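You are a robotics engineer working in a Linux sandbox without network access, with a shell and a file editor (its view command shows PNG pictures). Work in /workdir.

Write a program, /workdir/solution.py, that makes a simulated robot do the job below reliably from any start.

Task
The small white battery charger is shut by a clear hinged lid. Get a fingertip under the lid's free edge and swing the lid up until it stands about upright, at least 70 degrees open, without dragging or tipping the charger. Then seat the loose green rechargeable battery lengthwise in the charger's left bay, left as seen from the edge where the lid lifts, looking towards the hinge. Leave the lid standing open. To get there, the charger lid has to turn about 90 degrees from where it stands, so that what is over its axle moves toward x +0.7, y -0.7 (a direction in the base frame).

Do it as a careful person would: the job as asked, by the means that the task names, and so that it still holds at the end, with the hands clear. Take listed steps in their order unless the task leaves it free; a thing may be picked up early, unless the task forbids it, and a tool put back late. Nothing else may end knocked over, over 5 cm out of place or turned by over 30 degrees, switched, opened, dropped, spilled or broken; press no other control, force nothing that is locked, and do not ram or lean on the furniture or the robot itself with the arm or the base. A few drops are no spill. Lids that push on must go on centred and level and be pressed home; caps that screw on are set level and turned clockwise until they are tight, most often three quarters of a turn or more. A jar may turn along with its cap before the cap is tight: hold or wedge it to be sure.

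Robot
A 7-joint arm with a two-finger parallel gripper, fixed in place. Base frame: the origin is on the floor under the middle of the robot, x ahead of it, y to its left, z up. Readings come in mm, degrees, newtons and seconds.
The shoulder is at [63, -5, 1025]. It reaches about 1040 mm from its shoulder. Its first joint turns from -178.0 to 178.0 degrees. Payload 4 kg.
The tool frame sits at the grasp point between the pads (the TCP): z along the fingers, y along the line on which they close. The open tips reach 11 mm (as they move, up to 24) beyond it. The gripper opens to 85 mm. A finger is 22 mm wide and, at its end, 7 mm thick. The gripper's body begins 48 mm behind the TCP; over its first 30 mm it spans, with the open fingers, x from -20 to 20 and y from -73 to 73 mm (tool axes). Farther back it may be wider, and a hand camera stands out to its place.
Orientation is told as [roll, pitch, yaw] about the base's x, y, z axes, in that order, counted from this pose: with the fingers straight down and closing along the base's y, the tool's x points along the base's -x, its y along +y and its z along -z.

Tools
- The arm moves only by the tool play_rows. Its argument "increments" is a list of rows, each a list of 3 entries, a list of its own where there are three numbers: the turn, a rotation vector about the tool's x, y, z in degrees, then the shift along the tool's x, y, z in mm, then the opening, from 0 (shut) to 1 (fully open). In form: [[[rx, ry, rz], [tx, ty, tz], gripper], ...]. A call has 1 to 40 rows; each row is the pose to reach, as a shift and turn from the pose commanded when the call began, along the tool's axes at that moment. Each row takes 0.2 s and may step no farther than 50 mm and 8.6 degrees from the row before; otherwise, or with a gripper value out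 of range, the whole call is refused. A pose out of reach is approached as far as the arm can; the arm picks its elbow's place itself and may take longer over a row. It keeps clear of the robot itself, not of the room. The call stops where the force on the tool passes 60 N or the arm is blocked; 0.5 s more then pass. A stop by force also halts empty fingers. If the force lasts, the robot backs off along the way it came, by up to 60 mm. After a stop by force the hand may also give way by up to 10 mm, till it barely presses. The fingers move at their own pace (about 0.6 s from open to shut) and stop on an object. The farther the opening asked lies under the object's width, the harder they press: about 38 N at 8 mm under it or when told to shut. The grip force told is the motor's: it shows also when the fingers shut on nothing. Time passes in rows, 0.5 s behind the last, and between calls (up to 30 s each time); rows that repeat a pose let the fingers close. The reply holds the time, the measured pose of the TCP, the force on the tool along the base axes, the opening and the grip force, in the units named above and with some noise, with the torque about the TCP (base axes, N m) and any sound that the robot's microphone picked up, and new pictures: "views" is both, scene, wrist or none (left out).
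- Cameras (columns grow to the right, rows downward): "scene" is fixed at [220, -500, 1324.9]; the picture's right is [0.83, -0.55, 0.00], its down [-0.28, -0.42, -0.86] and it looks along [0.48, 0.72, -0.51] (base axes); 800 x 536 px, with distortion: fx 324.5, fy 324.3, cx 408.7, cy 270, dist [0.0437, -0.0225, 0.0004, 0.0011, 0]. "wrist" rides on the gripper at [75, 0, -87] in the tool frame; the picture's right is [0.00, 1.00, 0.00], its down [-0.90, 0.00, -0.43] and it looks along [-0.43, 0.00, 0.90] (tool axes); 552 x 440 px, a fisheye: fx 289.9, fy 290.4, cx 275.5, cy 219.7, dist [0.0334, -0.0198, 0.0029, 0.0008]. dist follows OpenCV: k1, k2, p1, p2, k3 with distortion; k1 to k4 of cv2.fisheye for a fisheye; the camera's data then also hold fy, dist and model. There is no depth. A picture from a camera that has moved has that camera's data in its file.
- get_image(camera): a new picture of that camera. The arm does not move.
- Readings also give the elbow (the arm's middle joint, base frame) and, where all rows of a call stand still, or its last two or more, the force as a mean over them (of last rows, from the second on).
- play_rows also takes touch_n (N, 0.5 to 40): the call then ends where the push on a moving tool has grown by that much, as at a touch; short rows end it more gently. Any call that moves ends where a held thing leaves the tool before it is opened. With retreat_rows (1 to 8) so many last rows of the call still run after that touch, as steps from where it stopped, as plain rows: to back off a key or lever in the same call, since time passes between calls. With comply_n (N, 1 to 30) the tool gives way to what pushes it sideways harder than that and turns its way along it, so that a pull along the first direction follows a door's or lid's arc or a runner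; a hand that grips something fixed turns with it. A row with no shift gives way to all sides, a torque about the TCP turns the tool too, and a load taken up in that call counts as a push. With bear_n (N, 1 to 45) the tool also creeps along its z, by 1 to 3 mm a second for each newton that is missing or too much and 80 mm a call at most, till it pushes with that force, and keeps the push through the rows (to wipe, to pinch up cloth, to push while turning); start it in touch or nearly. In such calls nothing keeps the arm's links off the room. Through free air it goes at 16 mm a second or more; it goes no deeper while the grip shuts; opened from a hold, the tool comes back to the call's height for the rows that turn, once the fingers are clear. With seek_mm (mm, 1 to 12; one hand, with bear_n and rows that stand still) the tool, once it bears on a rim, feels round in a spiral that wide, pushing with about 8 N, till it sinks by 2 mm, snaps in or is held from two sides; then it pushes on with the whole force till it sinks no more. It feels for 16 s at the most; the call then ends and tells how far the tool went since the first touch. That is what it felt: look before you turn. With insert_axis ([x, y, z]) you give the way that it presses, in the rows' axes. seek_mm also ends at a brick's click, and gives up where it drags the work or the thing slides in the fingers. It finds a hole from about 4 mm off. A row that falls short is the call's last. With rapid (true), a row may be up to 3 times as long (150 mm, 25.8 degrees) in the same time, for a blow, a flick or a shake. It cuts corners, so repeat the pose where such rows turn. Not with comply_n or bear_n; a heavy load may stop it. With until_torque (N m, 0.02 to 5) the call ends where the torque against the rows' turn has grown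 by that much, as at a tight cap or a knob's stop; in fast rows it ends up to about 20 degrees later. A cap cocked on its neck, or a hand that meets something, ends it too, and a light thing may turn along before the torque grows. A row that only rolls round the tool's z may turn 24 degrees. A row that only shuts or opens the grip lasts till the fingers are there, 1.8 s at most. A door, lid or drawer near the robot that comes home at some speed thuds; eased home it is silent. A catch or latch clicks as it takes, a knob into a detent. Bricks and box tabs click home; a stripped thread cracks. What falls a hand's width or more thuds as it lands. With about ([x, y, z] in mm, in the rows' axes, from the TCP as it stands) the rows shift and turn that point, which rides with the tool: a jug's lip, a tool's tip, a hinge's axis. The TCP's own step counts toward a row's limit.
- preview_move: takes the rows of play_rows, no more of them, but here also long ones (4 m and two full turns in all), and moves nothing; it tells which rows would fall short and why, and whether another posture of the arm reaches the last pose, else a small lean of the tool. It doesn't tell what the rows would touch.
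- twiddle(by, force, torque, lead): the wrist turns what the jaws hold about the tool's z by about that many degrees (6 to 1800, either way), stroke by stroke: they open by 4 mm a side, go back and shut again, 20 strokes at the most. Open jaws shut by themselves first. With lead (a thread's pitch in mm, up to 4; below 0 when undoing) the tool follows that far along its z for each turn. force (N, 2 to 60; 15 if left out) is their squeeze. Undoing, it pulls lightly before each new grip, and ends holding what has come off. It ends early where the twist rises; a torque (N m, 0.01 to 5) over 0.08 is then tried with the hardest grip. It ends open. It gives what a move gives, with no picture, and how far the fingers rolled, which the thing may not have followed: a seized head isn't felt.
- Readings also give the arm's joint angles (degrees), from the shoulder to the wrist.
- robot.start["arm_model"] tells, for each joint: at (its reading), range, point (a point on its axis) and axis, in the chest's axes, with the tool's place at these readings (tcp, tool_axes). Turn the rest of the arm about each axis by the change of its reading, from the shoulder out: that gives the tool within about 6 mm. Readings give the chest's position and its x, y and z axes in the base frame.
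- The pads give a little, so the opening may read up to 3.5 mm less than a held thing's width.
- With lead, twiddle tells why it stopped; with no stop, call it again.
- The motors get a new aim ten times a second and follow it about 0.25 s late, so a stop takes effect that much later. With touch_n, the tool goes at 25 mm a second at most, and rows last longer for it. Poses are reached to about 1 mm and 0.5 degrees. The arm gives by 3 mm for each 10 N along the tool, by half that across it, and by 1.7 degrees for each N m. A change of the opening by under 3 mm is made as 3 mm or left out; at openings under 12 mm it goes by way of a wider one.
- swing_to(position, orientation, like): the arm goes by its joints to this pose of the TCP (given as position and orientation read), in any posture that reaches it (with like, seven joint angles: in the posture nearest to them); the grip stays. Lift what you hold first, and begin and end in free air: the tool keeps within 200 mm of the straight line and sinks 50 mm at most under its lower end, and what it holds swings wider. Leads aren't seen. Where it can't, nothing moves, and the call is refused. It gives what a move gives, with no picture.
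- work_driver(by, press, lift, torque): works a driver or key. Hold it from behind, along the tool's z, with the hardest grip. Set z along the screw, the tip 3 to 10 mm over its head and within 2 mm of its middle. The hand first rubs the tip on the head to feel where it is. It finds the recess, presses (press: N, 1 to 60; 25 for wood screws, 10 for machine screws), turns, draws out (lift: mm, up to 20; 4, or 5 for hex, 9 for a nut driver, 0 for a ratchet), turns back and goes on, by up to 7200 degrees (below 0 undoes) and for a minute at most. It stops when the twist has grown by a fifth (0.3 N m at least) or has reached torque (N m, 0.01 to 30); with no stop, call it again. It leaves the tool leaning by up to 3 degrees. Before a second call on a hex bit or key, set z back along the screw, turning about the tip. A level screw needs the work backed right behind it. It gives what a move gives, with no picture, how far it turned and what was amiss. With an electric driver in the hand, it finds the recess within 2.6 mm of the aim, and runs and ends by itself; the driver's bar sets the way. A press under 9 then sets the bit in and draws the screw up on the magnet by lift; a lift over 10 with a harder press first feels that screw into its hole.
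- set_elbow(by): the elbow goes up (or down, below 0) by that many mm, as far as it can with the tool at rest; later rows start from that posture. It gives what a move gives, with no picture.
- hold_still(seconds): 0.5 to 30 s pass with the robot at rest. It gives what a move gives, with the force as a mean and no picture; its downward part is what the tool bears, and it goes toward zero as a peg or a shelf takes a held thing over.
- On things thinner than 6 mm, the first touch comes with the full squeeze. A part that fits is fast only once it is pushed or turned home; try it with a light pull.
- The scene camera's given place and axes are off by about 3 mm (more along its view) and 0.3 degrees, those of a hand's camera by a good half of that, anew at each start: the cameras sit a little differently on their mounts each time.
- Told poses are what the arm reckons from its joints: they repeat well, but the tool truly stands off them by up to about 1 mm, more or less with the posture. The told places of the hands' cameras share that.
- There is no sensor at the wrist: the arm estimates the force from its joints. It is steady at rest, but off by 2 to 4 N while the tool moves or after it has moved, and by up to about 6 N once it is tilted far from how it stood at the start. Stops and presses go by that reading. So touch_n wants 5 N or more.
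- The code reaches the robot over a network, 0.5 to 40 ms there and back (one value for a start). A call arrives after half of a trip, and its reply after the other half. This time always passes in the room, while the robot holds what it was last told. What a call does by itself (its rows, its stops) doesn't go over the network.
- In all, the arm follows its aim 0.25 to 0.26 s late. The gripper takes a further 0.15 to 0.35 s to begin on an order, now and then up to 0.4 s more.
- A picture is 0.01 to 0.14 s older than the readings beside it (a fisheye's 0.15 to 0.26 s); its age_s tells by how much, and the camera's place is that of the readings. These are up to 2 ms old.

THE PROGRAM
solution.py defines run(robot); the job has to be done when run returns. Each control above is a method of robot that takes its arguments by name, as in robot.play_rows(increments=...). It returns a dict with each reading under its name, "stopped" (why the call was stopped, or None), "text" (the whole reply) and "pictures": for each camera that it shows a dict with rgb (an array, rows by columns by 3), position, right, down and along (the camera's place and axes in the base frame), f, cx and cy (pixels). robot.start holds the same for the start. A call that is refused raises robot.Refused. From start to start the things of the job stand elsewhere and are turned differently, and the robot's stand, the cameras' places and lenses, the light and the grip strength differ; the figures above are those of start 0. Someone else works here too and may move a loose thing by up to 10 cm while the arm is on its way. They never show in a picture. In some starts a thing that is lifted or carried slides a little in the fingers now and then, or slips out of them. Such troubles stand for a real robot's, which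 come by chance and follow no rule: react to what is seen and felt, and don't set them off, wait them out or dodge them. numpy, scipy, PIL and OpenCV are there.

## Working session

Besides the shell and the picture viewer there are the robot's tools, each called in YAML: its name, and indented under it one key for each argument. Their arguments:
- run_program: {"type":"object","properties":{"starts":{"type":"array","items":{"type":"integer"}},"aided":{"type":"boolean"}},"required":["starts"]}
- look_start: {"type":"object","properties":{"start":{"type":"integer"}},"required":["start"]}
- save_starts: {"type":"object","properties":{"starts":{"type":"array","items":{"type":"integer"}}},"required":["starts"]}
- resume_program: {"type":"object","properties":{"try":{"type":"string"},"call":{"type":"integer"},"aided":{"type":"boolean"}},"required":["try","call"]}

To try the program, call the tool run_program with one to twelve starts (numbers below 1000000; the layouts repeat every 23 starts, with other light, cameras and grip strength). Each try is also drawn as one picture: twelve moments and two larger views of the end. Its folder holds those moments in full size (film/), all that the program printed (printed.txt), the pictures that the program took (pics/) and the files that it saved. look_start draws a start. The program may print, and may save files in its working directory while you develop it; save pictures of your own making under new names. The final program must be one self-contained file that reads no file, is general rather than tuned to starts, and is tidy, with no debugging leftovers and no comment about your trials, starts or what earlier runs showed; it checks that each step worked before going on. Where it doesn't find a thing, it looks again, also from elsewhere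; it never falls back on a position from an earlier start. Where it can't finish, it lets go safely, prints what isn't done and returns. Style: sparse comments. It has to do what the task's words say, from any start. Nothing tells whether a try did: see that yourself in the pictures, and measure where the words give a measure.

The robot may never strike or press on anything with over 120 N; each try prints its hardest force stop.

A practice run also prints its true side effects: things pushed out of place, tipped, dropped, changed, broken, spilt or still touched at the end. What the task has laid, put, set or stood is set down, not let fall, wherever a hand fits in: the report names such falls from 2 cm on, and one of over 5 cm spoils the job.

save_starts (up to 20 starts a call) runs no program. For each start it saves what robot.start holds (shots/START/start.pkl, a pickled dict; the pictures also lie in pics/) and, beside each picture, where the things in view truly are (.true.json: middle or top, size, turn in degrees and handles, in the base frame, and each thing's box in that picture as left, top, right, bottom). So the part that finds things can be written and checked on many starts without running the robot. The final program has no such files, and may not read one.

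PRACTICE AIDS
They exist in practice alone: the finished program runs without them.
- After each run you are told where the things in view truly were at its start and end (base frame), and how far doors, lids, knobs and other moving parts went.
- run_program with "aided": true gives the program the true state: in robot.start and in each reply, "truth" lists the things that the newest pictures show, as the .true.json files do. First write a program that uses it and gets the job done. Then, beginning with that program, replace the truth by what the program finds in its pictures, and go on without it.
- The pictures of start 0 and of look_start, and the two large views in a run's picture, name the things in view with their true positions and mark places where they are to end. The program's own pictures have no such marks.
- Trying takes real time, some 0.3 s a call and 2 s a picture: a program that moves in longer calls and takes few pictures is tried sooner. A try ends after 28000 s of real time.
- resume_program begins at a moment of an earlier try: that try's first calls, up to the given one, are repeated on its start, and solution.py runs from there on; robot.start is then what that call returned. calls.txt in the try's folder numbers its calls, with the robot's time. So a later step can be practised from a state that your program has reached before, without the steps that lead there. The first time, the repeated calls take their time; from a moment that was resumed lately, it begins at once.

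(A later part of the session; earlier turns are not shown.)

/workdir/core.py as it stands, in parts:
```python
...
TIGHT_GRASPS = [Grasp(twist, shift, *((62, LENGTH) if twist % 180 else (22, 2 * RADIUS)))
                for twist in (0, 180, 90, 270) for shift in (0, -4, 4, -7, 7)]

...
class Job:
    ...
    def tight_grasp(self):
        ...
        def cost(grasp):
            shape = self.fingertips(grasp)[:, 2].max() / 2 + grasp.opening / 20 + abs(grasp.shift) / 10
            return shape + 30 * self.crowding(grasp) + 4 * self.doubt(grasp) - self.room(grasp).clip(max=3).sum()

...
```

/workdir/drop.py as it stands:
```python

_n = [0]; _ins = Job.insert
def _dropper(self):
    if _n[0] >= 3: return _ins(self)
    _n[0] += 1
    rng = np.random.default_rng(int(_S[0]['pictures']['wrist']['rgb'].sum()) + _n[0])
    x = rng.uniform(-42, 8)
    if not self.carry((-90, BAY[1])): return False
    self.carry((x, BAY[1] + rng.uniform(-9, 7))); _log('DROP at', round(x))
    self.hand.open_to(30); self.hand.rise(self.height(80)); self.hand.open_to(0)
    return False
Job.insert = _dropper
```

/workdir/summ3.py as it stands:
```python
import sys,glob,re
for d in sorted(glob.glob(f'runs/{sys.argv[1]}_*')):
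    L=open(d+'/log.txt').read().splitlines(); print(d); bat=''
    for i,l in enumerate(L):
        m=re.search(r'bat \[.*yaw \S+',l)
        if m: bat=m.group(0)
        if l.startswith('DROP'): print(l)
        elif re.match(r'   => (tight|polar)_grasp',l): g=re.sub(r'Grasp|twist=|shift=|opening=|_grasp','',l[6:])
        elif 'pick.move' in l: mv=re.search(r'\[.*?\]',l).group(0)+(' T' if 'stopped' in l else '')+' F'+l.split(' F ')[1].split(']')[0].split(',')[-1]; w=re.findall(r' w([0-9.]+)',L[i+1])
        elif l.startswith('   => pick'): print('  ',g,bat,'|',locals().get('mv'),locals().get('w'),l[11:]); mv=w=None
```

run_program:
  starts: [11,0,19,2]
  aided: true

```text
start 11: the program ran to its end; ended at 692 s after 292 calls; force stops 0; side effects: none; picture: runs/026_start11/film.png
truly, at the start (base frame, mm): charger lid middle [685.0, -56.0, 772.0], turned to -0.0 degrees (shut 0.0, open 105.0); rechargeable battery middle [694.0, 141.0, 747.0], turned -120.0 degrees; first charger bay top [699.0, -44.0, 754.0], turned -135.0 degrees; long socket rail switch middle [606.0, -167.0, 784.0], turned to 12.0 degrees (shut -12.0, open 12.0); charger plug middle [659.0, -221.0, 791.0], turned -135.0 degrees
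truly, at the end (base frame, mm): charger lid middle [715.0, -85.0, 808.0], turned to 96.5 degrees (shut 0.0, open 105.0); rechargeable battery middle [598.0, 58.0, 747.0], turned -135.0 degrees; first charger bay top [699.0, -44.0, 754.0], turned -135.0 degrees; battery charger middle [682.0, -53.0, 754.0], turned -135.0 degrees; charger cord middle [694.0, -175.0, 793.0]; soldering iron middle [841.0, -120.0, 776.0], turned -45.0 degrees; long socket rail switch middle [606.0, -167.0, 784.0], turned to 12.0 degrees (shut -12.0, open 12.0); charger plug middle [659.0, -221.0, 791.0], turned -135.0 degrees; iron cord middle [854.0, -41.0, 748.0]; alkaline battery middle [820.0, 101.0, 751.0], turned -45.0 degrees; iron rest middle [843.0, -121.0, 761.0], turned -135.0 degrees; alkaline battery middle [844.0, 116.0, 751.0], turned -45.0 degrees; fan rotor middle [831.0, -240.0, 820.0], turned to -0.0 degrees (shut 0.0, open 360.0); fan switch middle [798.0, -213.0, 755.0], turned to -12.0 degrees (shut -12.0, open 12.0); fume fan middle [832.0, -243.0, 805.0], turned -170.0 degrees; fan plug middle [724.0, -286.0, 791.0], turned -135.0 degrees
truly, parts that move: charger lid turns from 0 (shut) to 105 (open) degrees: -0 at the start, -0 to 96.5 on the way, 96.5 at the end; long socket rail switch turns from -12 (shut) to 12 (open) degrees: 12 at the start, 12 to 12 on the way, 12 at the end; fan rotor turns from 0 (shut) to 360 (open) degrees: -0 at the start, -0 to -0 on the way, -0 at the end; fan switch turns from -12 (shut) to 12 (open) degrees: -12 at the start, -12 to -12 on the way, -12 at the end; sprung charger contact slides from 0 (shut) to 3 (open) mm: -0 at the start, -0 to -0 on the way, -0 at the end; test wheel turns from 0 (shut) to 360 (open) degrees: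 -0 at the start, -0 to -0 on the way, -0 at the end; tester plunger slides from 0 (shut) to 8 (open) mm: -0 at the start, -0 to -0 on the way, -0 at the end
The battery was not picked up; looking for it again.
The battery was not picked up; looking for it again.
The battery was not picked up; looking for it again.
The battery was not picked up; looking for it again.
The battery was not picked up; looking for it again.
The battery was not picked up; looking for it again.
The battery was not picked up; looking for it again.
The battery was not picked up; looking for it again.
The battery was not picked up; looking for it again.
The battery was not picked up; looking for it again.
The battery was not picked up; looking for it again.
The battery was not picked up; looking for it again.
Stopped: the battery would not go into the bay. Not done: seat the battery in the left bay.

start 0: the program ran to its end; ended at 726 s after 323 calls; force stops 0; side effects: none; picture: runs/026_start0/film.png
truly, at the start (base frame, mm): charger lid middle [685.0, -127.0, 772.0], turned to -0.0 degrees (shut 0.0, open 105.0); rechargeable battery middle [701.0, 65.0, 747.0], turned 30.0 degrees; first charger bay top [699.0, -114.0, 754.0], turned -135.0 degrees
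truly, at the end (base frame, mm): charger lid middle [714.0, -155.0, 808.0], turned to 95.7 degrees (shut 0.0, open 105.0); rechargeable battery middle [756.0, 67.0, 747.0], turned 32.0 degrees; first charger bay top [699.0, -114.0, 754.0], turned -135.0 degrees; alkaline battery middle [820.0, 30.0, 751.0], turned -45.0 degrees; alkaline battery middle [843.0, 45.0, 751.0], turned -45.0 degrees; blue battery tray middle [858.0, 68.0, 751.0], turned -135.0 degrees; sprung charger contact middle [681.0, -96.0, 760.0], slid to -0.0 (shut 0.0, open 3.0); iron cord middle [854.0, -112.0, 748.0]; battery charger middle [682.0, -124.0, 754.0], turned -135.0 degrees; sprung charger contact middle [655.0, -122.0, 760.0], slid to -0.0 (shut 0.0, open 3.0); soldering iron middle [841.0, -190.0, 776.0], turned -45.0 degrees; practice board middle [933.0, -71.0, 744.0], turned -127.0 degrees; test wheel middle [1010.0, 14.0, 790.0], turned to -0.0 degrees (shut 0.0, open 360.0); battery tester middle [997.0, 184.0, 753.0], turned -135.0 degrees; iron rest middle [843.0, -192.0, 761.0], turned -135.0 degrees; motor test rig middle [1043.0, 18.0, 770.0], turned -135.0 degrees
truly, parts that move: charger lid turns from 0 (shut) to 105 (open) degrees: -0 at the start, -0 to 95.7 on the way, 95.7 at the end; long socket rail switch turns from -12 (shut) to 12 (open) degrees: 12 at the start, 12 to 12 on the way, 12 at the end; fan switch turns from -12 (shut) to 12 (open) degrees: -12 at the start, -12 to -12 on the way, -12 at the end; fan rotor turns from 0 (shut) to 360 (open) degrees: -0 at the start, -0 to -0 on the way, -0 at the end; test wheel turns from 0 (shut) to 360 (open) degrees: -0 at the start, -0 to -0 on the way, -0 at the end; sprung charger contact slides from 0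 (shut) to 3 (open) mm: -0 at the start, -0 to -0 on the way, -0 at the end; tester plunger slides from 0 (shut) to 8 (open) mm: -0 at the start, -0 to -0 on the way, -0 at the end
The battery was not picked up; looking for it again.
The battery was not picked up; looking for it again.
The battery was not picked up; looking for it again.
The battery was not picked up; looking for it again.
The battery was not picked up; looking for it again.
The battery was not picked up; looking for it again.
The battery was not picked up; looking for it again.
The battery was not picked up; looking for it again.
The battery was not picked up; looking for it again.
The battery was not picked up; looking for it again.
The battery was not picked up; looking for it again.
Stopped: the battery would not go into the bay. Not done: seat the battery in the left bay.

start 19: the program ran to its end; ended at 462 s after 232 calls; force stops 0; side effects: none; picture: runs/026_start19/film.png
truly, at the start (base frame, mm): charger lid middle [721.0, -91.0, 772.0], turned to -0.0 degrees (shut 0.0, open 105.0); rechargeable battery middle [761.0, 51.0, 747.0], turned -174.0 degrees; first charger bay top [734.0, -79.0, 754.0], turned -135.0 degrees; long socket rail switch middle [641.0, -203.0, 784.0], turned to 12.0 degrees (shut -12.0, open 12.0); charger plug middle [694.0, -256.0, 791.0], turned -135.0 degrees; charger cord middle [729.0, -210.0, 793.0]; battery charger middle [718.0, -88.0, 754.0], turned -135.0 degrees; fan plug middle [759.0, -321.0, 791.0], turned -135.0 degrees; fan cord middle [809.0, -321.0, 811.0]; fan switch middle [833.0, -248.0, 755.0], turned to -12.0 degrees (shut -12.0, open 12.0); soldering iron middle [877.0, -155.0, 776.0], turned -45.0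 degrees; fume fan middle [867.0, -278.0, 805.0], turned -170.0 degrees
truly, at the end (base frame, mm): charger lid middle [750.0, -120.0, 808.0], turned to 96.0 degrees (shut 0.0, open 105.0); rechargeable battery middle [735.0, -79.0, 761.0], turned -45.0 degrees; first charger bay top [735.0, -79.0, 754.0], turned -135.0 degrees; battery charger middle [718.0, -88.0, 754.0], turned -135.0 degrees; charger cord middle [729.0, -210.0, 793.0]; soldering iron middle [877.0, -155.0, 776.0], turned -45.0 degrees; long socket rail switch middle [641.0, -203.0, 784.0], turned to 12.0 degrees (shut -12.0, open 12.0); charger plug middle [694.0, -256.0, 791.0], turned -135.0 degrees; iron cord middle [890.0, -76.0, 748.0]; alkaline battery middle [850.0, 64.0, 751.0], turned -45.0 degrees; iron rest middle [878.0, -156.0, 761.0], turned -135.0 degrees; alkaline battery middle [873.0, 79.0, 751.0], turned -45.0 degrees; fan rotor middle [867.0, -275.0, 820.0], turned to -0.0 degrees (shut 0.0, open 360.0); fan switch middle [833.0, -248.0, 755.0], turned to -12.0 degrees (shut -12.0, open 12.0); fume fan middle [867.0, -278.0, 805.0], turned -170.0 degrees; blue battery tray middle [888.0, 102.0, 751.0], turned -135.0 degrees
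truly, parts that move: charger lid turns from 0 (shut) to 105 (open) degrees: -0 at the start, -0 to 96 on the way, 96 at the end; long socket rail switch turns from -12 (shut) to 12 (open) degrees: 12 at the start, 12 to 12 on the way, 12 at the end; fan switch turns from -12 (shut) to 12 (open) degrees: -12 at the start, -12 to -12 on the way, -12 at the end; fan rotor turns from 0 (shut) to 360 (open) degrees: -0 at the start, -0 to -0 on the way, -0 at the end; sprung charger contact slides from 0 (shut) to 3 (open) mm: -0 at the start, -0 to 1.2 on the way, -0 at the end; test wheel turns from 0 (shut) to 360 (open) degrees: -0 at the start, -0 to -0 on the way, -0 at the end; tester plunger slides from 0 (shut) to 8 (open) mm: -0 at the start, -0 to -0 on the way, -0 at the end
The battery was not picked up; looking for it again.
Done: the battery is seated and the lid stands 96 degrees open.

start 2: the program ran to its end; ended at 668 s after 276 calls; force stops 0; side effects: alkaline was pushed out of place; alkaline was pushed out of place; picture: runs/026_start2/film.png
truly, at the start (base frame, mm): charger lid middle [721.0, -91.0, 772.0], turned to -0.0 degrees (shut 0.0, open 105.0); rechargeable battery middle [737.0, 45.0, 747.0], turned 43.0 degrees; first charger bay top [734.0, -79.0, 754.0], turned -135.0 degrees; long socket rail switch middle [641.0, -203.0, 784.0], turned to 12.0 degrees (shut -12.0, open 12.0); charger plug middle [694.0, -256.0, 791.0], turned -135.0 degrees; charger cord middle [729.0, -210.0, 793.0]; fan plug middle [759.0, -321.0, 791.0], turned -135.0 degrees
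truly, at the end (base frame, mm): charger lid middle [750.0, -121.0, 808.0], turned to 97.1 degrees (shut 0.0, open 105.0); rechargeable battery middle [894.0, 195.0, 747.0], turned 28.0 degrees; first charger bay top [734.0, -79.0, 754.0], turned -135.0 degrees; blue battery tray middle [870.0, 105.0, 751.0], turned -149.0 degrees; alkaline battery middle [826.0, 88.0, 751.0], turned -67.0 degrees; alkaline battery middle [809.0, 85.0, 751.0], turned -63.0 degrees; battery tester middle [1032.0, 219.0, 753.0], turned -135.0 degrees; test wheel middle [1046.0, 49.0, 790.0], turned to -0.0 degrees (shut 0.0, open 360.0); tester plunger middle [1062.0, 249.0, 759.0], slid to -0.0 (shut 0.0, open 8.0); motor test rig middle [1078.0, 53.0, 770.0], turned -135.0 degrees; practice board middle [969.0, -35.0, 744.0], turned -127.0 degrees; empty tape core middle [1082.0, 325.0, 749.0], turned -135.0 degrees; iron cord middle [890.0, -76.0, 748.0]; sprung charger contact middle [716.0, -61.0, 760.0], slid to -0.0 (shut 0.0, open 3.0); sponge middle [955.0, 460.0, 756.0]; test lead middle [1102.0, -7.0, 773.0]
truly, parts that move: charger lid turns from 0 (shut) to 105 (open) degrees: -0 at the start, -0 to 97.1 on the way, 97.1 at the end; long socket rail switch turns from -12 (shut) to 12 (open) degrees: 12 at the start, 12 to 12 on the way, 12 at the end; fan switch turns from -12 (shut) to 12 (open) degrees: -12 at the start, -12 to -12 on the way, -12 at the end; fan rotor turns from 0 (shut) to 360 (open) degrees: -0 at the start, -0 to -0 on the way, -0 at the end; sprung charger contact slides from 0 (shut) to 3 (open) mm: -0 at the start, -0 to -0 on the way, -0 at the end; test wheel turns from 0 (shut) to 360 (open) degrees: -0 at the start, -0 to -0 on the way,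 -0 at the end; tester plunger slides from 0 (shut) to 8 (open) mm: -0 at the start, -0 to -0 on the way, -0 at the end
The battery slipped out of the fingers.
The battery was not picked up; looking for it again.
The battery was not picked up; looking for it again.
The battery was not picked up; looking for it again.
The battery was not picked up; looking for it again.
The battery was not picked up; looking for it again.
The battery was not picked up; looking for it again.
The battery was not picked up; looking for it again.
The battery was not picked up; looking for it again.
The battery was not picked up; looking for it again.
The battery was not picked up; looking for it again.
The battery was not picked up; looking for it again.
The battery was not picked up; looking for it again.
The battery was not picked up; looking for it again.
The battery was not picked up; looking for it again.
Stopped: the battery would not go into the bay. Not done: seat the battery in the left bay.
```

```bash
cd /workdir && python3 summ3.py 026
```

```text
runs/026_start0
   polar (0, 0) bat [-120.2  147.1    7. ] yaw 30.0 | [-119.2  147.8   26.4] F 2.5 ['14.0'] True
DROP kind 0 [-105.  222.] 75 12
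   tight (90, -4) bat [-91.9 217.8   7. ] yaw 31.0 | [-93.7 219.   23.5] F 1.7 ['50.0'] True
   polar (180, 0) bat [-134.4   17.     7. ] yaw -135.0 | [-134.6   18.3   26.2] F 3.8 ['14.0'] True
DROP kind 0 [-105.  234.] 95 24
   tight (90, 7) bat [-79.9 235.5   7. ] yaw 50.0 | [-86.8 234.2  24.1] F 2.8 ['50.4'] True
   polar (0, 0) bat [-123.8   17.7    7. ] yaw 45.0 | [-122.7   18.    25.8] F 2.7 ['14.0'] True
DROP kind 0 [-105.  191.] 75 21
   tight (0, 7) bat [-82.7 187.4   7. ] yaw 32.0 | [-83.2 180.5  45.3] T F 2.2 [] False
   tight (90, -7) bat [-82.7 187.4   7. ] yaw 32.0 | None None False
   tight (0, 7) bat [-82.7 187.4   7. ] yaw 32.0 | [-83.9 180.8  45.2] T F 2.6 [] False
   tight (90, -7) bat [-82.7 187.4   7. ] yaw 32.0 | None None False
   tight (0, 7) bat [-82.7 187.4   7. ] yaw 32.0 | [-83.  180.9  44.9] T F 3.0 [] False
   tight (90, -7) bat [-82.7 187.4   7. ] yaw 32.0 | None None False
   tight (0, 7) bat [-82.7 187.4   7. ] yaw 32.0 | [-82.7 180.7  44.9] T F 3.4 [] False
   tight (0, -7) bat [-82.7 187.4   7. ] yaw 32.0 | [-79.2 194.5  44.9] T F 1.9 [] False
   tight (270, 0) bat [-82.7 187.4   7. ] yaw 32.0 | [-81.6 187.9  39.3] T F 1.4 [] False
   tight (0, 7) bat [-82.7 187.4   7. ] yaw 32.0 | [-82.9 180.4  44.7] T F 1.8 [] False
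   tight (90, 7) bat [-82.7 187.4   7. ] yaw 32.0 | [-74.2 186.2  38.9] T F 2.0 [] False
runs/026_start11
   polar (0, 0) bat [-128.7  145.7    7. ] yaw -120.0 | [-129.8  144.4   26.5] F 0.4 ['14.0'] True
DROP kind 0 [-105.  208.] 87 16
   tight (90, -4) bat [-84.2 208.6   7. ] yaw 42.0 | [-91.1 205.8  23. ] F 1.1 ['50.3'] True
   polar (180, 0) bat [-132.9   19.8    7. ] yaw -136.0 | [-133.8   18.2   26.4] F 0.5 ['14.0'] True
DROP kind 0 [-105.  201.] 77 20
   tight (90, -7) bat [-80.6 196.6   7. ] yaw 34.0 | None None False
   tight (90, -7) bat [-80.6 196.6   7. ] yaw 34.0 | None None False
   tight (0, 7) bat [-80.6 196.6   7. ] yaw 34.0 | [-83.4 188.5  45.4] T F 1.3 [] False
   tight (90, -7) bat [-80.6 196.6   7. ] yaw 34.0 | None None False
   tight (0, 7) bat [-80.6 196.6   7. ] yaw 34.0 | [-83.5 189.4  45.2] T F 1.9 [] False
   tight (90, 0) bat [-80.6 196.6   7. ] yaw 34.0 | None None False
   tight (0, 7) bat [-80.6 196.6   7. ] yaw 34.0 | [-83.3 188.9  45.2] T F 2.0 [] False
   tight (90, -7) bat [-80.6 196.6   7. ] yaw 34.0 | None None False
   tight (0, -7) bat [-80.6 196.6   7. ] yaw 34.0 | [-81.1 201.8  45.4] T F 2.3 [] False
   tight (90, 7) bat [-80.6 196.6   7. ] yaw 34.0 | None None False
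   tight (0, 7) bat [-80.6 196.6   7. ] yaw 34.0 | [-84.2 188.9  45.2] T F 0.4 [] False
   tight (0, 0) bat [-80.6 196.6   7. ] yaw 34.0 | [-82.1 196.2  45.3] T F 1.5 [] False
   tight (90, -7) bat [-80.6 196.6   7. ] yaw 34.0 | [-89.9 195.2  23.2] F 0.5 ['49.9'] True
runs/026_start19
   polar (180, 0) bat [-67.9 128.7   7. ] yaw -174.0 | [-68.1 129.5  26.1] F -0.5 ['14.1'] True
DROP kind 0 [-105.  229.] 80 11
   tight (0, 7) bat [-77.8 168.3   7. ] yaw 139.0 | [-84.8 168.   26.5] F 0.6 ['14.1'] True
   polar None bat [-179.6   -8.5    7. ] yaw 163.0 | None None False
   polar (180, 0) bat [-179.6   -8.5    7. ] yaw 163.0 | [-180.1   -7.5   26.5] F -0.9 ['14.1'] True
DROP kind 0 [-105.  204.] 76 12
   polar (180, 0) bat [-149.2   94.     7. ] yaw 94.0 | [-149.5   94.6   26. ] F -1.0 ['14.1'] True
DROP kind 0 [-105.  214.] 98 18
   tight (90, 7) bat [-82.  216.4   7. ] yaw 56.0 | [-90.4 213.2  27.2] F -1.1 ['50.4'] True
   polar (180, 0) bat [-121.6   18.4    7. ] yaw 45.0 | [-121.7   18.9   26.6] F 0.2 ['14.4'] True
runs/026_start2
   polar (0, 0) bat [-80.6 107.5   7. ] yaw 43.0 | [-81.3 108.   25.4] F 2.0 ['14.1'] True
DROP kind 0 [-105.  228.] 93 17
   tight (90, 7) bat [-84.2 229.8   7. ] yaw 52.0 | [-93.2 226.3  28.7] F 0.4 ['15.6'] True
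   tight (0, 0) bat [-71.4 255.3   7. ] yaw 44.0 | [-75.  252.3  28.8] F 0.3 ['16.7'] False
   tight (0, 7) bat [-73.6 254.6   7. ] yaw 42.0 | [-77.8 245.   28.8] F 0.3 ['16.7'] False
   tight (90, -7) bat [-77.1 253.9   7. ] yaw 38.0 | None None False
   tight (0, -7) bat [-77.1 253.9   7. ] yaw 38.0 | [-79.3 258.1  28.5] F 1.1 ['16.7'] False
   tight (0, 7) bat [-79.9 253.9   7. ] yaw 36.0 | [-83.9 244.7  28.6] F 0.9 ['16.7'] False
   tight (90, -7) bat [-82.7 253.9   7. ] yaw 35.0 | None None False
   tight (0, 7) bat [-82.7 253.9   7. ] yaw 35.0 | [-87.  244.6  28.2] F -0.2 ['16.7'] False
   tight (0, 7) bat [-85.6 253.9   7. ] yaw 33.0 | [-89.6 244.5  28.3] F 2.3 ['16.7'] False
   tight (90, -7) bat [-86.3 254.6   7. ] yaw 32.0 | None None False
   tight (0, -7) bat [-86.3 254.6   7. ] yaw 32.0 | [-88.6 258.2  28.1] F -0.5 ['16.7'] False
   tight (90, -7) bat [-89.8 255.3   7. ] yaw 31.0 | None None False
   tight (0, 7) bat [-89.8 255.3   7. ] yaw 31.0 | [-94.  244.5  43.1] T F -0.3 [] False
   tight (270, 7) bat [-97.6 257.4   7. ] yaw 31.0 | [-106.8  255.9   31.1] F 0.7 ['0.0'] False
   tight (90, -7) bat [-83.5 298.4   7. ] yaw 29.0 | [-94.2 295.7  34.8] F 0.1 ['0.0'] False
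```

```bash
cd /workdir && grep -n -m1 -A9 "tight_grasp (90, -7" runs/026_start0/log.txt | cut -c1-200; grep -n -m1 -A9 "tight_grasp (90, -7" runs/026_start11/log.txt | cut -c1-200; grep -n -m1 -B7 -A16 "tight_grasp (90, 7" runs/026_start2/log.txt | cut -c1-200; cat show.py
```

```text
274:   => tight_grasp (90, -7)
275-444 hover.rise.move [-80.4 217.6 124.6] y-44.9 w85.2 F [-1.9, -1.1, 1.1]   
276-451 pick.hover.travel [-88.9 188.3 141. ] y122.0 w85.2 F [-0.4, 1.4, 0.5]   
277-453 hover.open_to.wait [-88.9 188.3 141. ] y122.0 w62.4 F [-0.2, 1.4, 0.4]   
278-455 pick.hover.move [-88.9 188.7  46.6] y121.5 w62.4 F [-1.4, -2.6, 2.7]   
279-456 hover.look.wait [-88.9 188.6  46.7] y121.5 w62.4 F [-1.3, -2.6, 2.7]   PIC49 lid 95.7 piv [711.0, -153.0] bat [-82.7 187.4   7. ] yaw 32.0 tilt 0
280-   => fit ('[755.5  67.5 748. ] loc [-82.1 187.7   7. ] yaw 36.1 pitch 0.0', np.float64(1.66))
281-   => pick False
282-457 look_down.rise.move [-88.9 188.3 123.4] y121.5 w62.4 F [-0.7, -0.3, 2.9]   
283-460 look_down.open_to.wait [-88.9 188.3 123.5] y121.5 w85.2 F [-0.5, -0.3, 2.8]   
177:   => tight_grasp (90, -7)
178-296 hover.rise.move [-83.5 231.6 125.4] y-44.8 w85.0 F [1.0, 0.5, -0.1]   
179-302 pick.hover.travel [-89.7 196.6 139.8] y124.0 w85.0 F [0.5, 1.2, -1.0]   
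180-304 hover.open_to.wait [-89.6 196.6 139.8] y124.0 w62.0 F [-1.6, 1.3, 0.0]   
181-306 pick.hover.move [-89.2 196.2  47.3] y123.5 w62.0 F [0.4, -0.3, 0.9]   
182-307 hover.look.wait [-89.1 196.2  47.7] y123.5 w62.0 F [0.5, -0.3, 0.9]   PIC34 lid 96.5 piv [711.0, -82.0] bat [-80.6 196.6   7. ] yaw 34.0 tilt 67
183-   => fit ('[761.3 144.2 747.4] loc [-83.6 194.4   7. ] yaw 38.7 pitch 0.0', np.float64(1.66))
184-   => pick False
185-309 look_down.rise.move [-89.  196.3 123.2] y123.5 w62.0 F [-0.5, -0.4, 0.3]   
186-311 look_down.open_to.wait [-89.  196.3 123.3] y123.5 w85.0 F [-0.5, -0.3, 0.3]   
94-   => lid_angle 96.0
95-   => lid_angle 97.0
96-161 look_down.look_twice.travel [-85.4 198.2 124.5] y-45.0 w84.7 F [-1.3, -1.8, 1.4]   
97-162 look_twice.look.wait [-85.4 198.2 124.8] y-45.0 w84.7 F [-1.3, -1.8, 1.4]   PIC20 lid 97.1 piv [747.0, -117.0] bat [-84.2 229.8   7. ] yaw 52.0 tilt 0
98-163 look_down.look_twice.travel [-85.1 257.8 125.6] y-44.0 w84.7 F [-1.5, -0.7, 0.1]   
99-164 look_twice.look.wait [-85.1 257.8 125.8] y-44.0 w84.7 F [-1.5, -0.7, 0.0]   PIC21 lid 97.1 piv [747.0, -117.0] bat [-84.2 229.8   7. ] yaw 52.0 tilt 0
100-   => fit ('[819.2 134.2 749.6] loc [-85.8 228.8   9.3] yaw -127.4 pitch 1.4', np.float64(0.41))
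101:   => tight_grasp (90, 7)
102-166 pick.hover.travel [-94.2 225.2 139.6] y-36.9 w84.7 F [0.8, -0.3, 1.2]   
103-168 hover.open_to.wait [-94.2 225.2 139.6] y-36.9 w62.0 F [0.8, -0.3, 1.2]   
104-170 pick.hover.move [-94.5 225.   52. ] y-37.1 w62.0 F [0.0, 0.3, -0.5]   
105-170 hover.look.wait [-94.4 225.   52.3] y-37.1 w62.0 F [0.0, 0.4, -0.6]   PIC22 lid 97.1 piv [747.0, -117.0] bat [-84.2 229.8   7. ] yaw 52.0 tilt 0
106-   => fit ('[820.5 133.7 747.3] loc [-84.6 229.3   7. ] yaw -127.6 pitch 0.0', np.float64(1.06))
107-173 load_battery.pick.move [-93.2 226.3  28.7] y-37.0 w62.0 F [0.5, -0.3, 0.4]   
108-174 pick.open_to.wait [-93.9 225.7  27. ] y-37.0 w15.6 F [0.4, 0.0, -0.4] stopped in row 2: the held thing left the tool; the commanded pose is now the measured one  
109-   => pick True
110-175 carry.rise.move [-94.  225.5  59.3] y-37.0 w0.0 F [-1.8, -0.1, -0.2]   
111-   => carry False
112-177 look_down.rise.move [-94.2 225.7 122.6] y-37.0 w0.0 F [-0.5, 0.8, 0.5]   
113-179 look_down.open_to.wait [-94.2 225.6 122.6] y-37.0 w84.7 F [-0.4, 0.9, 0.5]   
114-182 look_down.look_twice.travel [-14.9 -29.9 124.7] y-45.3 w84.7 F [-0.4, -0.1, -0.3]   
115-182 look_twice.look.wait [-14.9 -29.9 124.7] y-45.3 w84.7 F [-0.5, -0.2, -0.3]   PIC23 lid 97.1 piv [747.0, -117.0] bat [-71.4 255.3   7. ] yaw 44.0 tilt 45
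116-184 look_down.look_twice.travel [-15.6  30.3 125.6] y-45.3 w84.7 F [0.0, -0.8, 0.3]   
117-185 look_twice.look.wait [-15.6  30.3 125.8] y-45.3 w84.7 F [0.1, -0.8, 0.3]   PIC24 lid 97.1 piv [747.0, -117.0] bat [-71.4 255.3   7. ] yaw 44.0 tilt 45
import pickle,cv2,numpy as np,sys
S=pickle.load(open(f'{sys.argv[1]}/shots.pkl','rb'))
ims=[]
for i in map(int,sys.argv[2].split(',')):
    p=list(S[i]['pictures'].values())[0]; im=p['rgb'][:,:,::-1].copy()
    if im.shape[1]!=552:
        from cam import project
        x,y=project(p,S[i]['pose'][0]).astype(int); im=cv2.copyMakeBorder(im,200,200,200,200,0)
        im=cv2.resize(im[y+200-88:y+200+88,x+200-110:x+200+110],(552,440),interpolation=cv2.INTER_CUBIC)
    cv2.putText(im,str(i),(5,25),0,0.9,(0,255,255),2); ims.append(im)
while len(ims)%3: ims.append(ims[0]*0)
cv2.imwrite('m.png',np.vstack([np.hstack(ims[i:i+3]) for i in range(0,len(ims),3)]))
```

```bash
cd /workdir && sed -i 's/for shift in (0, -4, 4, -7, 7)\]/for shift in (0, 4, 7)]/; s/ + abs(grasp.shift) \/ 10/ + grasp.shift \/ 10/; s/the shift along the tool.s x, and/the shift towards the camera, and/' core.py && grep -n "shift" core.py | head -8 && cat core.py devtail.py tray0.py > solution.py
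```

```text
40:# The twist against the battery, the shift towards the camera, and the fingers' gap before and after.
41:Grasp = namedtuple("Grasp", "twist shift opening width")
43:TIGHT_GRASPS = [Grasp(twist, shift, *((62, LENGTH) if twist % 180 else (22, 2 * RADIUS)))
44:                for twist in (0, 180, 90, 270) for shift in (0, 4, 7)]
424:        shifts = grid(*[np.linspace(-5, 5, 21)] * 3).reshape(-1, 3)
425:        columns = np.rint(200 + 10 * shifts @ effect.T).astype(int).clip(0, 400)
426:        shift = shifts[np.sqrt(slopes)[np.arange(len(points)), columns].sum(1).argmax()]
427:        seen = steps[(slopes * (np.abs(steps - (effect @ shift)[:, None]) < 2)).argmax(1)]
```

run_program:
  starts: [11,0,15,3]
  aided: true

```text
start 11: the program ran to its end; ended at 500 s after 248 calls; force stops 0; side effects: none; picture: runs/027_start11/film.png
truly, at the start (base frame, mm): charger lid middle [685.0, -56.0, 772.0], turned to -0.0 degrees (shut 0.0, open 105.0); rechargeable battery middle [694.0, 141.0, 747.0], turned -120.0 degrees; first charger bay top [699.0, -44.0, 754.0], turned -135.0 degrees; long socket rail switch middle [606.0, -167.0, 784.0], turned to 12.0 degrees (shut -12.0, open 12.0); charger plug middle [659.0, -221.0, 791.0], turned -135.0 degrees
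truly, at the end (base frame, mm): charger lid middle [716.0, -86.0, 808.0], turned to 96.9 degrees (shut 0.0, open 105.0); rechargeable battery middle [700.0, -45.0, 761.0], turned -45.0 degrees; first charger bay top [700.0, -45.0, 754.0], turned -135.0 degrees; battery charger middle [684.0, -54.0, 754.0], turned -135.0 degrees; charger cord middle [694.0, -175.0, 793.0]; soldering iron middle [841.0, -120.0, 776.0], turned -45.0 degrees; long socket rail switch middle [606.0, -167.0, 784.0], turned to 12.0 degrees (shut -12.0, open 12.0); charger plug middle [659.0, -221.0, 791.0], turned -135.0 degrees; iron cord middle [854.0, -41.0, 748.0]; alkaline battery middle [815.0, 99.0, 751.0], turned -45.0 degrees; iron rest middle [843.0, -121.0, 761.0], turned -135.0 degrees; alkaline battery middle [838.0, 114.0, 751.0], turned -45.0 degrees; fan rotor middle [831.0, -240.0, 820.0], turned to -0.0 degrees (shut 0.0, open 360.0); fan switch middle [798.0, -213.0, 755.0], turned to -12.0 degrees (shut -12.0, open 12.0); fume fan middle [832.0, -243.0, 805.0], turned -170.0 degrees; blue battery tray middle [853.0, 137.0, 751.0], turned -135.0 degrees
truly, parts that move: charger lid turns from 0 (shut) to 105 (open) degrees: -0 at the start, -0 to 96.9 on the way, 96.9 at the end; long socket rail switch turns from -12 (shut) to 12 (open) degrees: 12 at the start, 12 to 12 on the way, 12 at the end; fan rotor turns from 0 (shut) to 360 (open) degrees: -0 at the start, -0 to -0 on the way, -0 at the end; fan switch turns from -12 (shut) to 12 (open) degrees: -12 at the start, -12 to -12 on the way, -12 at the end; sprung charger contact slides from 0 (shut) to 3 (open) mm: -0 at the start, -0 to 1.2 on the way, -0 at the end; test wheel turns from 0 (shut) to 360 (open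) degrees: -0 at the start, -0 to -0 on the way, -0 at the end; tester plunger slides from 0 (shut) to 8 (open) mm: -0 at the start, -0 to -0 on the way, -0 at the end
Done: the battery is seated and the lid stands 97 degrees open.

start 0: the program ran to its end; ended at 585 s after 293 calls; force stops 0; side effects: none; picture: runs/027_start0/film.png
truly, at the start (base frame, mm): charger lid middle [685.0, -127.0, 772.0], turned to -0.0 degrees (shut 0.0, open 105.0); rechargeable battery middle [701.0, 65.0, 747.0], turned 30.0 degrees; first charger bay top [699.0, -114.0, 754.0], turned -135.0 degrees
truly, at the end (base frame, mm): charger lid middle [714.0, -156.0, 808.0], turned to 96.2 degrees (shut 0.0, open 105.0); rechargeable battery middle [699.0, -114.0, 761.0], turned -45.0 degrees; first charger bay top [699.0, -114.0, 754.0], turned -135.0 degrees; battery charger middle [682.0, -124.0, 754.0], turned -135.0 degrees; charger cord middle [694.0, -245.0, 793.0]; soldering iron middle [841.0, -190.0, 776.0], turned -45.0 degrees; long socket rail switch middle [606.0, -238.0, 784.0], turned to 12.0 degrees (shut -12.0, open 12.0); charger plug middle [659.0, -291.0, 791.0], turned -135.0 degrees; iron cord middle [854.0, -112.0, 748.0]; alkaline battery middle [815.0, 29.0, 751.0], turned -45.0 degrees; iron rest middle [843.0, -192.0, 761.0], turned -135.0 degrees; alkaline battery middle [838.0, 44.0, 751.0], turned -45.0 degrees; fan rotor middle [831.0, -310.0, 820.0], turned to -0.0 degrees (shut 0.0, open 360.0); fan switch middle [798.0, -283.0, 755.0], turned to -12.0 degrees (shut -12.0, open 12.0); fume fan middle [832.0, -314.0, 805.0], turned -170.0 degrees; blue battery tray middle [853.0, 68.0, 751.0], turned -135.0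 degrees
truly, parts that move: charger lid turns from 0 (shut) to 105 (open) degrees: -0 at the start, -0 to 96.2 on the way, 96.2 at the end; long socket rail switch turns from -12 (shut) to 12 (open) degrees: 12 at the start, 12 to 12 on the way, 12 at the end; fan switch turns from -12 (shut) to 12 (open) degrees: -12 at the start, -12 to -12 on the way, -12 at the end; fan rotor turns from 0 (shut) to 360 (open) degrees: -0 at the start, -0 to -0 on the way, -0 at the end; test wheel turns from 0 (shut) to 360 (open) degrees: -0 at the start, -0 to -0 on the way, -0 at the end; sprung charger contact slides from 0 (shut) to 3 (open) mm: -0 at the start, -0 to 0.2 on the way, -0 at the end; tester plunger slides from 0 (shut) to 8 (open) mm: -0 at the start, -0 to -0 on the way, -0 at the end
The battery was not picked up; looking for it again.
The battery slipped out of the fingers.
Done: the battery is seated and the lid stands 96 degrees open.

start 15: the program ran to its end; ended at 597 s after 294 calls; force stops 0; side effects: none; picture: runs/027_start15/film.png
truly, at the start (base frame, mm): charger lid middle [685.0, -127.0, 772.0], turned to -0.0 degrees (shut 0.0, open 105.0); rechargeable battery middle [689.0, 126.0, 747.0], turned 80.0 degrees; first charger bay top [699.0, -114.0, 754.0], turned -135.0 degrees
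truly, at the end (base frame, mm): charger lid middle [715.0, -156.0, 808.0], turned to 97.1 degrees (shut 0.0, open 105.0); rechargeable battery middle [699.0, -115.0, 761.0], turned -45.0 degrees; first charger bay top [699.0, -115.0, 754.0], turned -135.0 degrees; battery charger middle [683.0, -124.0, 754.0], turned -135.0 degrees; charger cord middle [694.0, -245.0, 793.0]; soldering iron middle [841.0, -191.0, 776.0], turned -45.0 degrees; long socket rail switch middle [606.0, -238.0, 784.0], turned to 12.0 degrees (shut -12.0, open 12.0); charger plug middle [659.0, -291.0, 791.0], turned -135.0 degrees; iron cord middle [854.0, -112.0, 748.0]; alkaline battery middle [814.0, 29.0, 751.0], turned -45.0 degrees; iron rest middle [843.0, -192.0, 761.0], turned -135.0 degrees; alkaline battery middle [837.0, 44.0, 751.0], turned -45.0 degrees; fan rotor middle [831.0, -310.0, 820.0], turned to -0.0 degrees (shut 0.0, open 360.0); fan switch middle [798.0, -283.0, 755.0], turned to -12.0 degrees (shut -12.0, open 12.0); fume fan middle [832.0, -314.0, 805.0], turned -170.0 degrees; blue battery tray middle [852.0, 67.0, 751.0], turned -135.0 degrees
truly, parts that move: charger lid turns from 0 (shut) to 105 (open) degrees: -0 at the start, -0 to 97.1 on the way, 97.1 at the end; long socket rail switch turns from -12 (shut) to 12 (open) degrees: 12 at the start, 12 to 12 on the way, 12 at the end; fan switch turns from -12 (shut) to 12 (open) degrees: -12 at the start, -12 to -12 on the way, -12 at the end; fan rotor turns from 0 (shut) to 360 (open) degrees: -0 at the start, -0 to -0 on the way, -0 at the end; test wheel turns from 0 (shut) to 360 (open) degrees: -0 at the start, -0 to -0 on the way, -0 at the end; sprung charger contact slides from 0 (shut) to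 3 (open) mm: -0 at the start, -0 to 0.4 on the way, -0 at the end; tester plunger slides from 0 (shut) to 8 (open) mm: -0 at the start, -0 to -0 on the way, -0 at the end
The battery was not picked up; looking for it again.
The battery slipped out of the fingers.
The battery slipped out of the fingers.
Done: the battery is seated and the lid stands 97 degrees open.

start 3: the program ran to its end; ended at 535 s after 274 calls; force stops 0; side effects: none; picture: runs/027_start3/film.png
truly, at the start (base frame, mm): charger lid middle [615.0, -127.0, 772.0], turned to -0.0 degrees (shut 0.0, open 105.0); rechargeable battery middle [602.0, 38.0, 747.0], turned 142.0 degrees; first charger bay top [628.0, -114.0, 754.0], turned -135.0 degrees
truly, at the end (base frame, mm): charger lid middle [644.0, -156.0, 808.0], turned to 96.8 degrees (shut 0.0, open 105.0); rechargeable battery middle [629.0, -114.0, 761.0], turned -45.0 degrees; first charger bay top [628.0, -115.0, 754.0], turned -135.0 degrees; battery charger middle [612.0, -124.0, 754.0], turned -135.0 degrees; charger cord middle [623.0, -245.0, 793.0]; soldering iron middle [771.0, -190.0, 776.0], turned -45.0 degrees; long socket rail switch middle [535.0, -238.0, 784.0], turned to 12.0 degrees (shut -12.0, open 12.0); charger plug middle [588.0, -291.0, 791.0], turned -135.0 degrees; iron cord middle [784.0, -112.0, 748.0]; alkaline battery middle [745.0, 28.0, 751.0], turned -44.0 degrees; iron rest middle [772.0, -192.0, 761.0], turned -135.0 degrees; alkaline battery middle [768.0, 43.0, 751.0], turned -44.0 degrees; fan rotor middle [761.0, -310.0, 820.0], turned to -0.0 degrees (shut 0.0, open 360.0); fan switch middle [727.0, -283.0, 755.0], turned to -12.0 degrees (shut -12.0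, open 12.0); fume fan middle [761.0, -314.0, 805.0], turned -170.0 degrees; blue battery tray middle [783.0, 66.0, 751.0], turned -134.0 degrees
truly, parts that move: charger lid turns from 0 (shut) to 105 (open) degrees: -0 at the start, -0 to 96.8 on the way, 96.8 at the end; long socket rail switch turns from -12 (shut) to 12 (open) degrees: 12 at the start, 12 to 12 on the way, 12 at the end; test wheel turns from 0 (shut) to 360 (open) degrees: -0 at the start, -0 to -0 on the way, -0 at the end; fan rotor turns from 0 (shut) to 360 (open) degrees: -0 at the start, -0 to -0 on the way, -0 at the end; fan switch turns from -12 (shut) to 12 (open) degrees: -12 at the start, -12 to -12 on the way, -12 at the end; sprung charger contact slides from 0 (shut) to 3 (open) mm: -0 at the start, -0 to 0.2 on the way, -0 at the end; tester plunger slides from 0 (shut) to 8 (open) mm: -0 at the start, -0 to -0 on the way, -0 at the end
The battery slipped out of the fingers.
The battery slipped out of the fingers.
Done: the battery is seated and the lid stands 97 degrees open.
```

```bash
cd /workdir && python3 summ3.py 027
```

```text
runs/027_start0
   polar (0, 0) bat [-120.2  147.1    7. ] yaw 30.0 | [-118.6  147.2   26. ] F 3.3 ['14.0'] True
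DROP kind 0 [-105.  222.] 75 12
   tight (270, 4) bat [-91.2 218.5   7. ] yaw 31.0 | [-93.  219.5  23.1] F 2.4 ['50.0'] True
   polar (180, 0) bat [-126.6   17.7    7. ] yaw 46.0 | [-125.3   19.1   26.2] F 4.0 ['14.0'] True
DROP kind 0 [-105.  234.] 95 24
   tight (90, 7) bat [-79.9 234.1   7. ] yaw 50.0 | [-86.9 231.8  24.3] F 0.5 ['50.4'] True
   polar (180, 0) bat [-123.8   19.1    7. ] yaw 45.0 | [-123.    19.9   26.4] F 2.2 ['14.0'] True
DROP kind 0 [-105.  191.] 75 21
   tight (0, 7) bat [-83.5 185.3   7. ] yaw 31.0 | [-84.2 178.   45. ] T F 2.7 [] False
   tight (270, 7) bat [-83.5 185.3   7. ] yaw 31.0 | [-89.6 186.8  23.8] F 1.8 ['50.0'] True
   polar (180, 0) bat [-122.3   17.7    7. ] yaw 46.0 | [-121.3   18.6   26.1] F 1.6 ['14.0'] True
   polar (0, 0) bat [-96.2  18.4   7. ] yaw -79.0 | [-97.   18.4  25.8] F 1.9 ['14.4'] True
runs/027_start11
   polar (0, 0) bat [-128.7  145.7    7. ] yaw -120.0 | [-128.3  144.6   26.6] F 0.8 ['14.0'] True
DROP kind 0 [-105.  208.] 87 16
   tight (270, 4) bat [-85.6 207.2   7. ] yaw 42.0 | [-89.1 206.9  24.2] F -1.1 ['49.9'] True
   polar (180, 0) bat [-124.5   17.     7. ] yaw 45.0 | [-125.5   17.    26.4] F 1.1 ['14.0'] True
DROP kind 0 [-105.  201.] 77 20
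   tight (270, 7) bat [-83.5 198.    7. ] yaw 33.0 | [-90.7 198.2  22.9] F -0.2 ['49.9'] True
   polar (180, 0) bat [-121.6   18.4    7. ] yaw 45.0 | [-121.9   19.1   25.7] F 0.7 ['14.0'] True
DROP kind 0 [-105.  239.] 103 22
   tight (90, 7) bat [-85.6 241.1   7. ] yaw 56.0 | [-94.5 236.8  26.7] F -0.2 ['50.3'] True
   polar (180, 0) bat [-123.8   19.1    7. ] yaw 45.0 | [-124.8   18.8   26.6] F 0.3 ['14.0'] True
runs/027_start15
   polar (180, 0) bat [-171.8  181.7    7. ] yaw 80.0 | [-171.1  179.8   25.8] F 0.2 ['14.0'] True
DROP kind 0 [-105.  231.] 87 18
   tight (270, 4) bat [-120.2  159.8    7. ] yaw 40.0 | None None False
   polar (0, 0) bat [-120.2  159.8    7. ] yaw 40.0 | [-118.9  159.6   26.1] F 0.6 ['14.5'] True
DROP kind 0 [-105.  231.] 95 9
   tight (90, 0) bat [-94.1 232.6   7. ] yaw 50.0 | [-95.3 230.7  23.2] F 0.7 ['50.0'] True
   polar (0, 0) bat [-130.8   19.1    7. ] yaw 45.0 | [-129.1   19.    25.7] F 0.2 ['14.0'] True
DROP kind 0 [-105.  207.] 84 22
   tight (270, 7) bat [-79.9 204.4   7. ] yaw 38.0 | [-88.5 203.8  23.7] F -0.7 ['50.0'] True
   polar (0, 0) bat [-122.3   19.1    7. ] yaw 44.0 | [-122.    18.3   25.6] F 0.4 ['14.0'] True
   polar (180, 0) bat [-111.7   21.2    7. ] yaw 176.0 | [-111.    21.9   26.9] F 0.0 ['14.0'] True
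   polar (0, 0) bat [-102.5   19.1    7. ] yaw -133.0 | [-103.2   18.8   25.8] F 0.3 ['14.0'] True
runs/027_start3
   polar (180, 0) bat [-121.6  107.5    7. ] yaw 142.0 | [-121.4  108.3   26.2] F 0.3 ['14.1'] True
DROP kind 0 [-105.  201.] 77 15
   tight (270, 7) bat [-87.7 199.4   7. ] yaw 32.0 | [-95.  200.9  23.7] F 0.0 ['50.1'] True
   polar (0, 0) bat [-123.    18.4    7. ] yaw 45.0 | [-122.1   18.7   26. ] F -1.1 ['14.1'] True
DROP kind 0 [-105.  211.] 100 12
   tight (90, 0) bat [-91.2 212.8   7. ] yaw 55.0 | [-90.8 213.   23.5] F -0.1 ['50.1'] True
   polar (180, 0) bat [-130.8   17.7    7. ] yaw 45.0 | [-130.1   17.6   26.3] F 1.4 ['14.1'] True
DROP kind 0 [-105.  196.] 78 15
   tight (0, 4) bat [-79.2 173.9   7. ] yaw 33.0 | [-80.9 170.2  26.6] F -0.2 ['14.1'] True
   polar (0, 0) bat [-126.6   36.1    7. ] yaw -74.0 | [-126.2   36.2   25.9] F 1.1 ['14.1'] True
   polar (0, 0) bat [-85.6  13.4   7. ] yaw -41.0 | [-85.6  13.4  25.9] F 0.9 ['14.1'] True
```

```bash
cd /workdir && cp core.py core_v6.py && cat core.py devtail.py drop.py > solution.py
```

```text
(no output)
```

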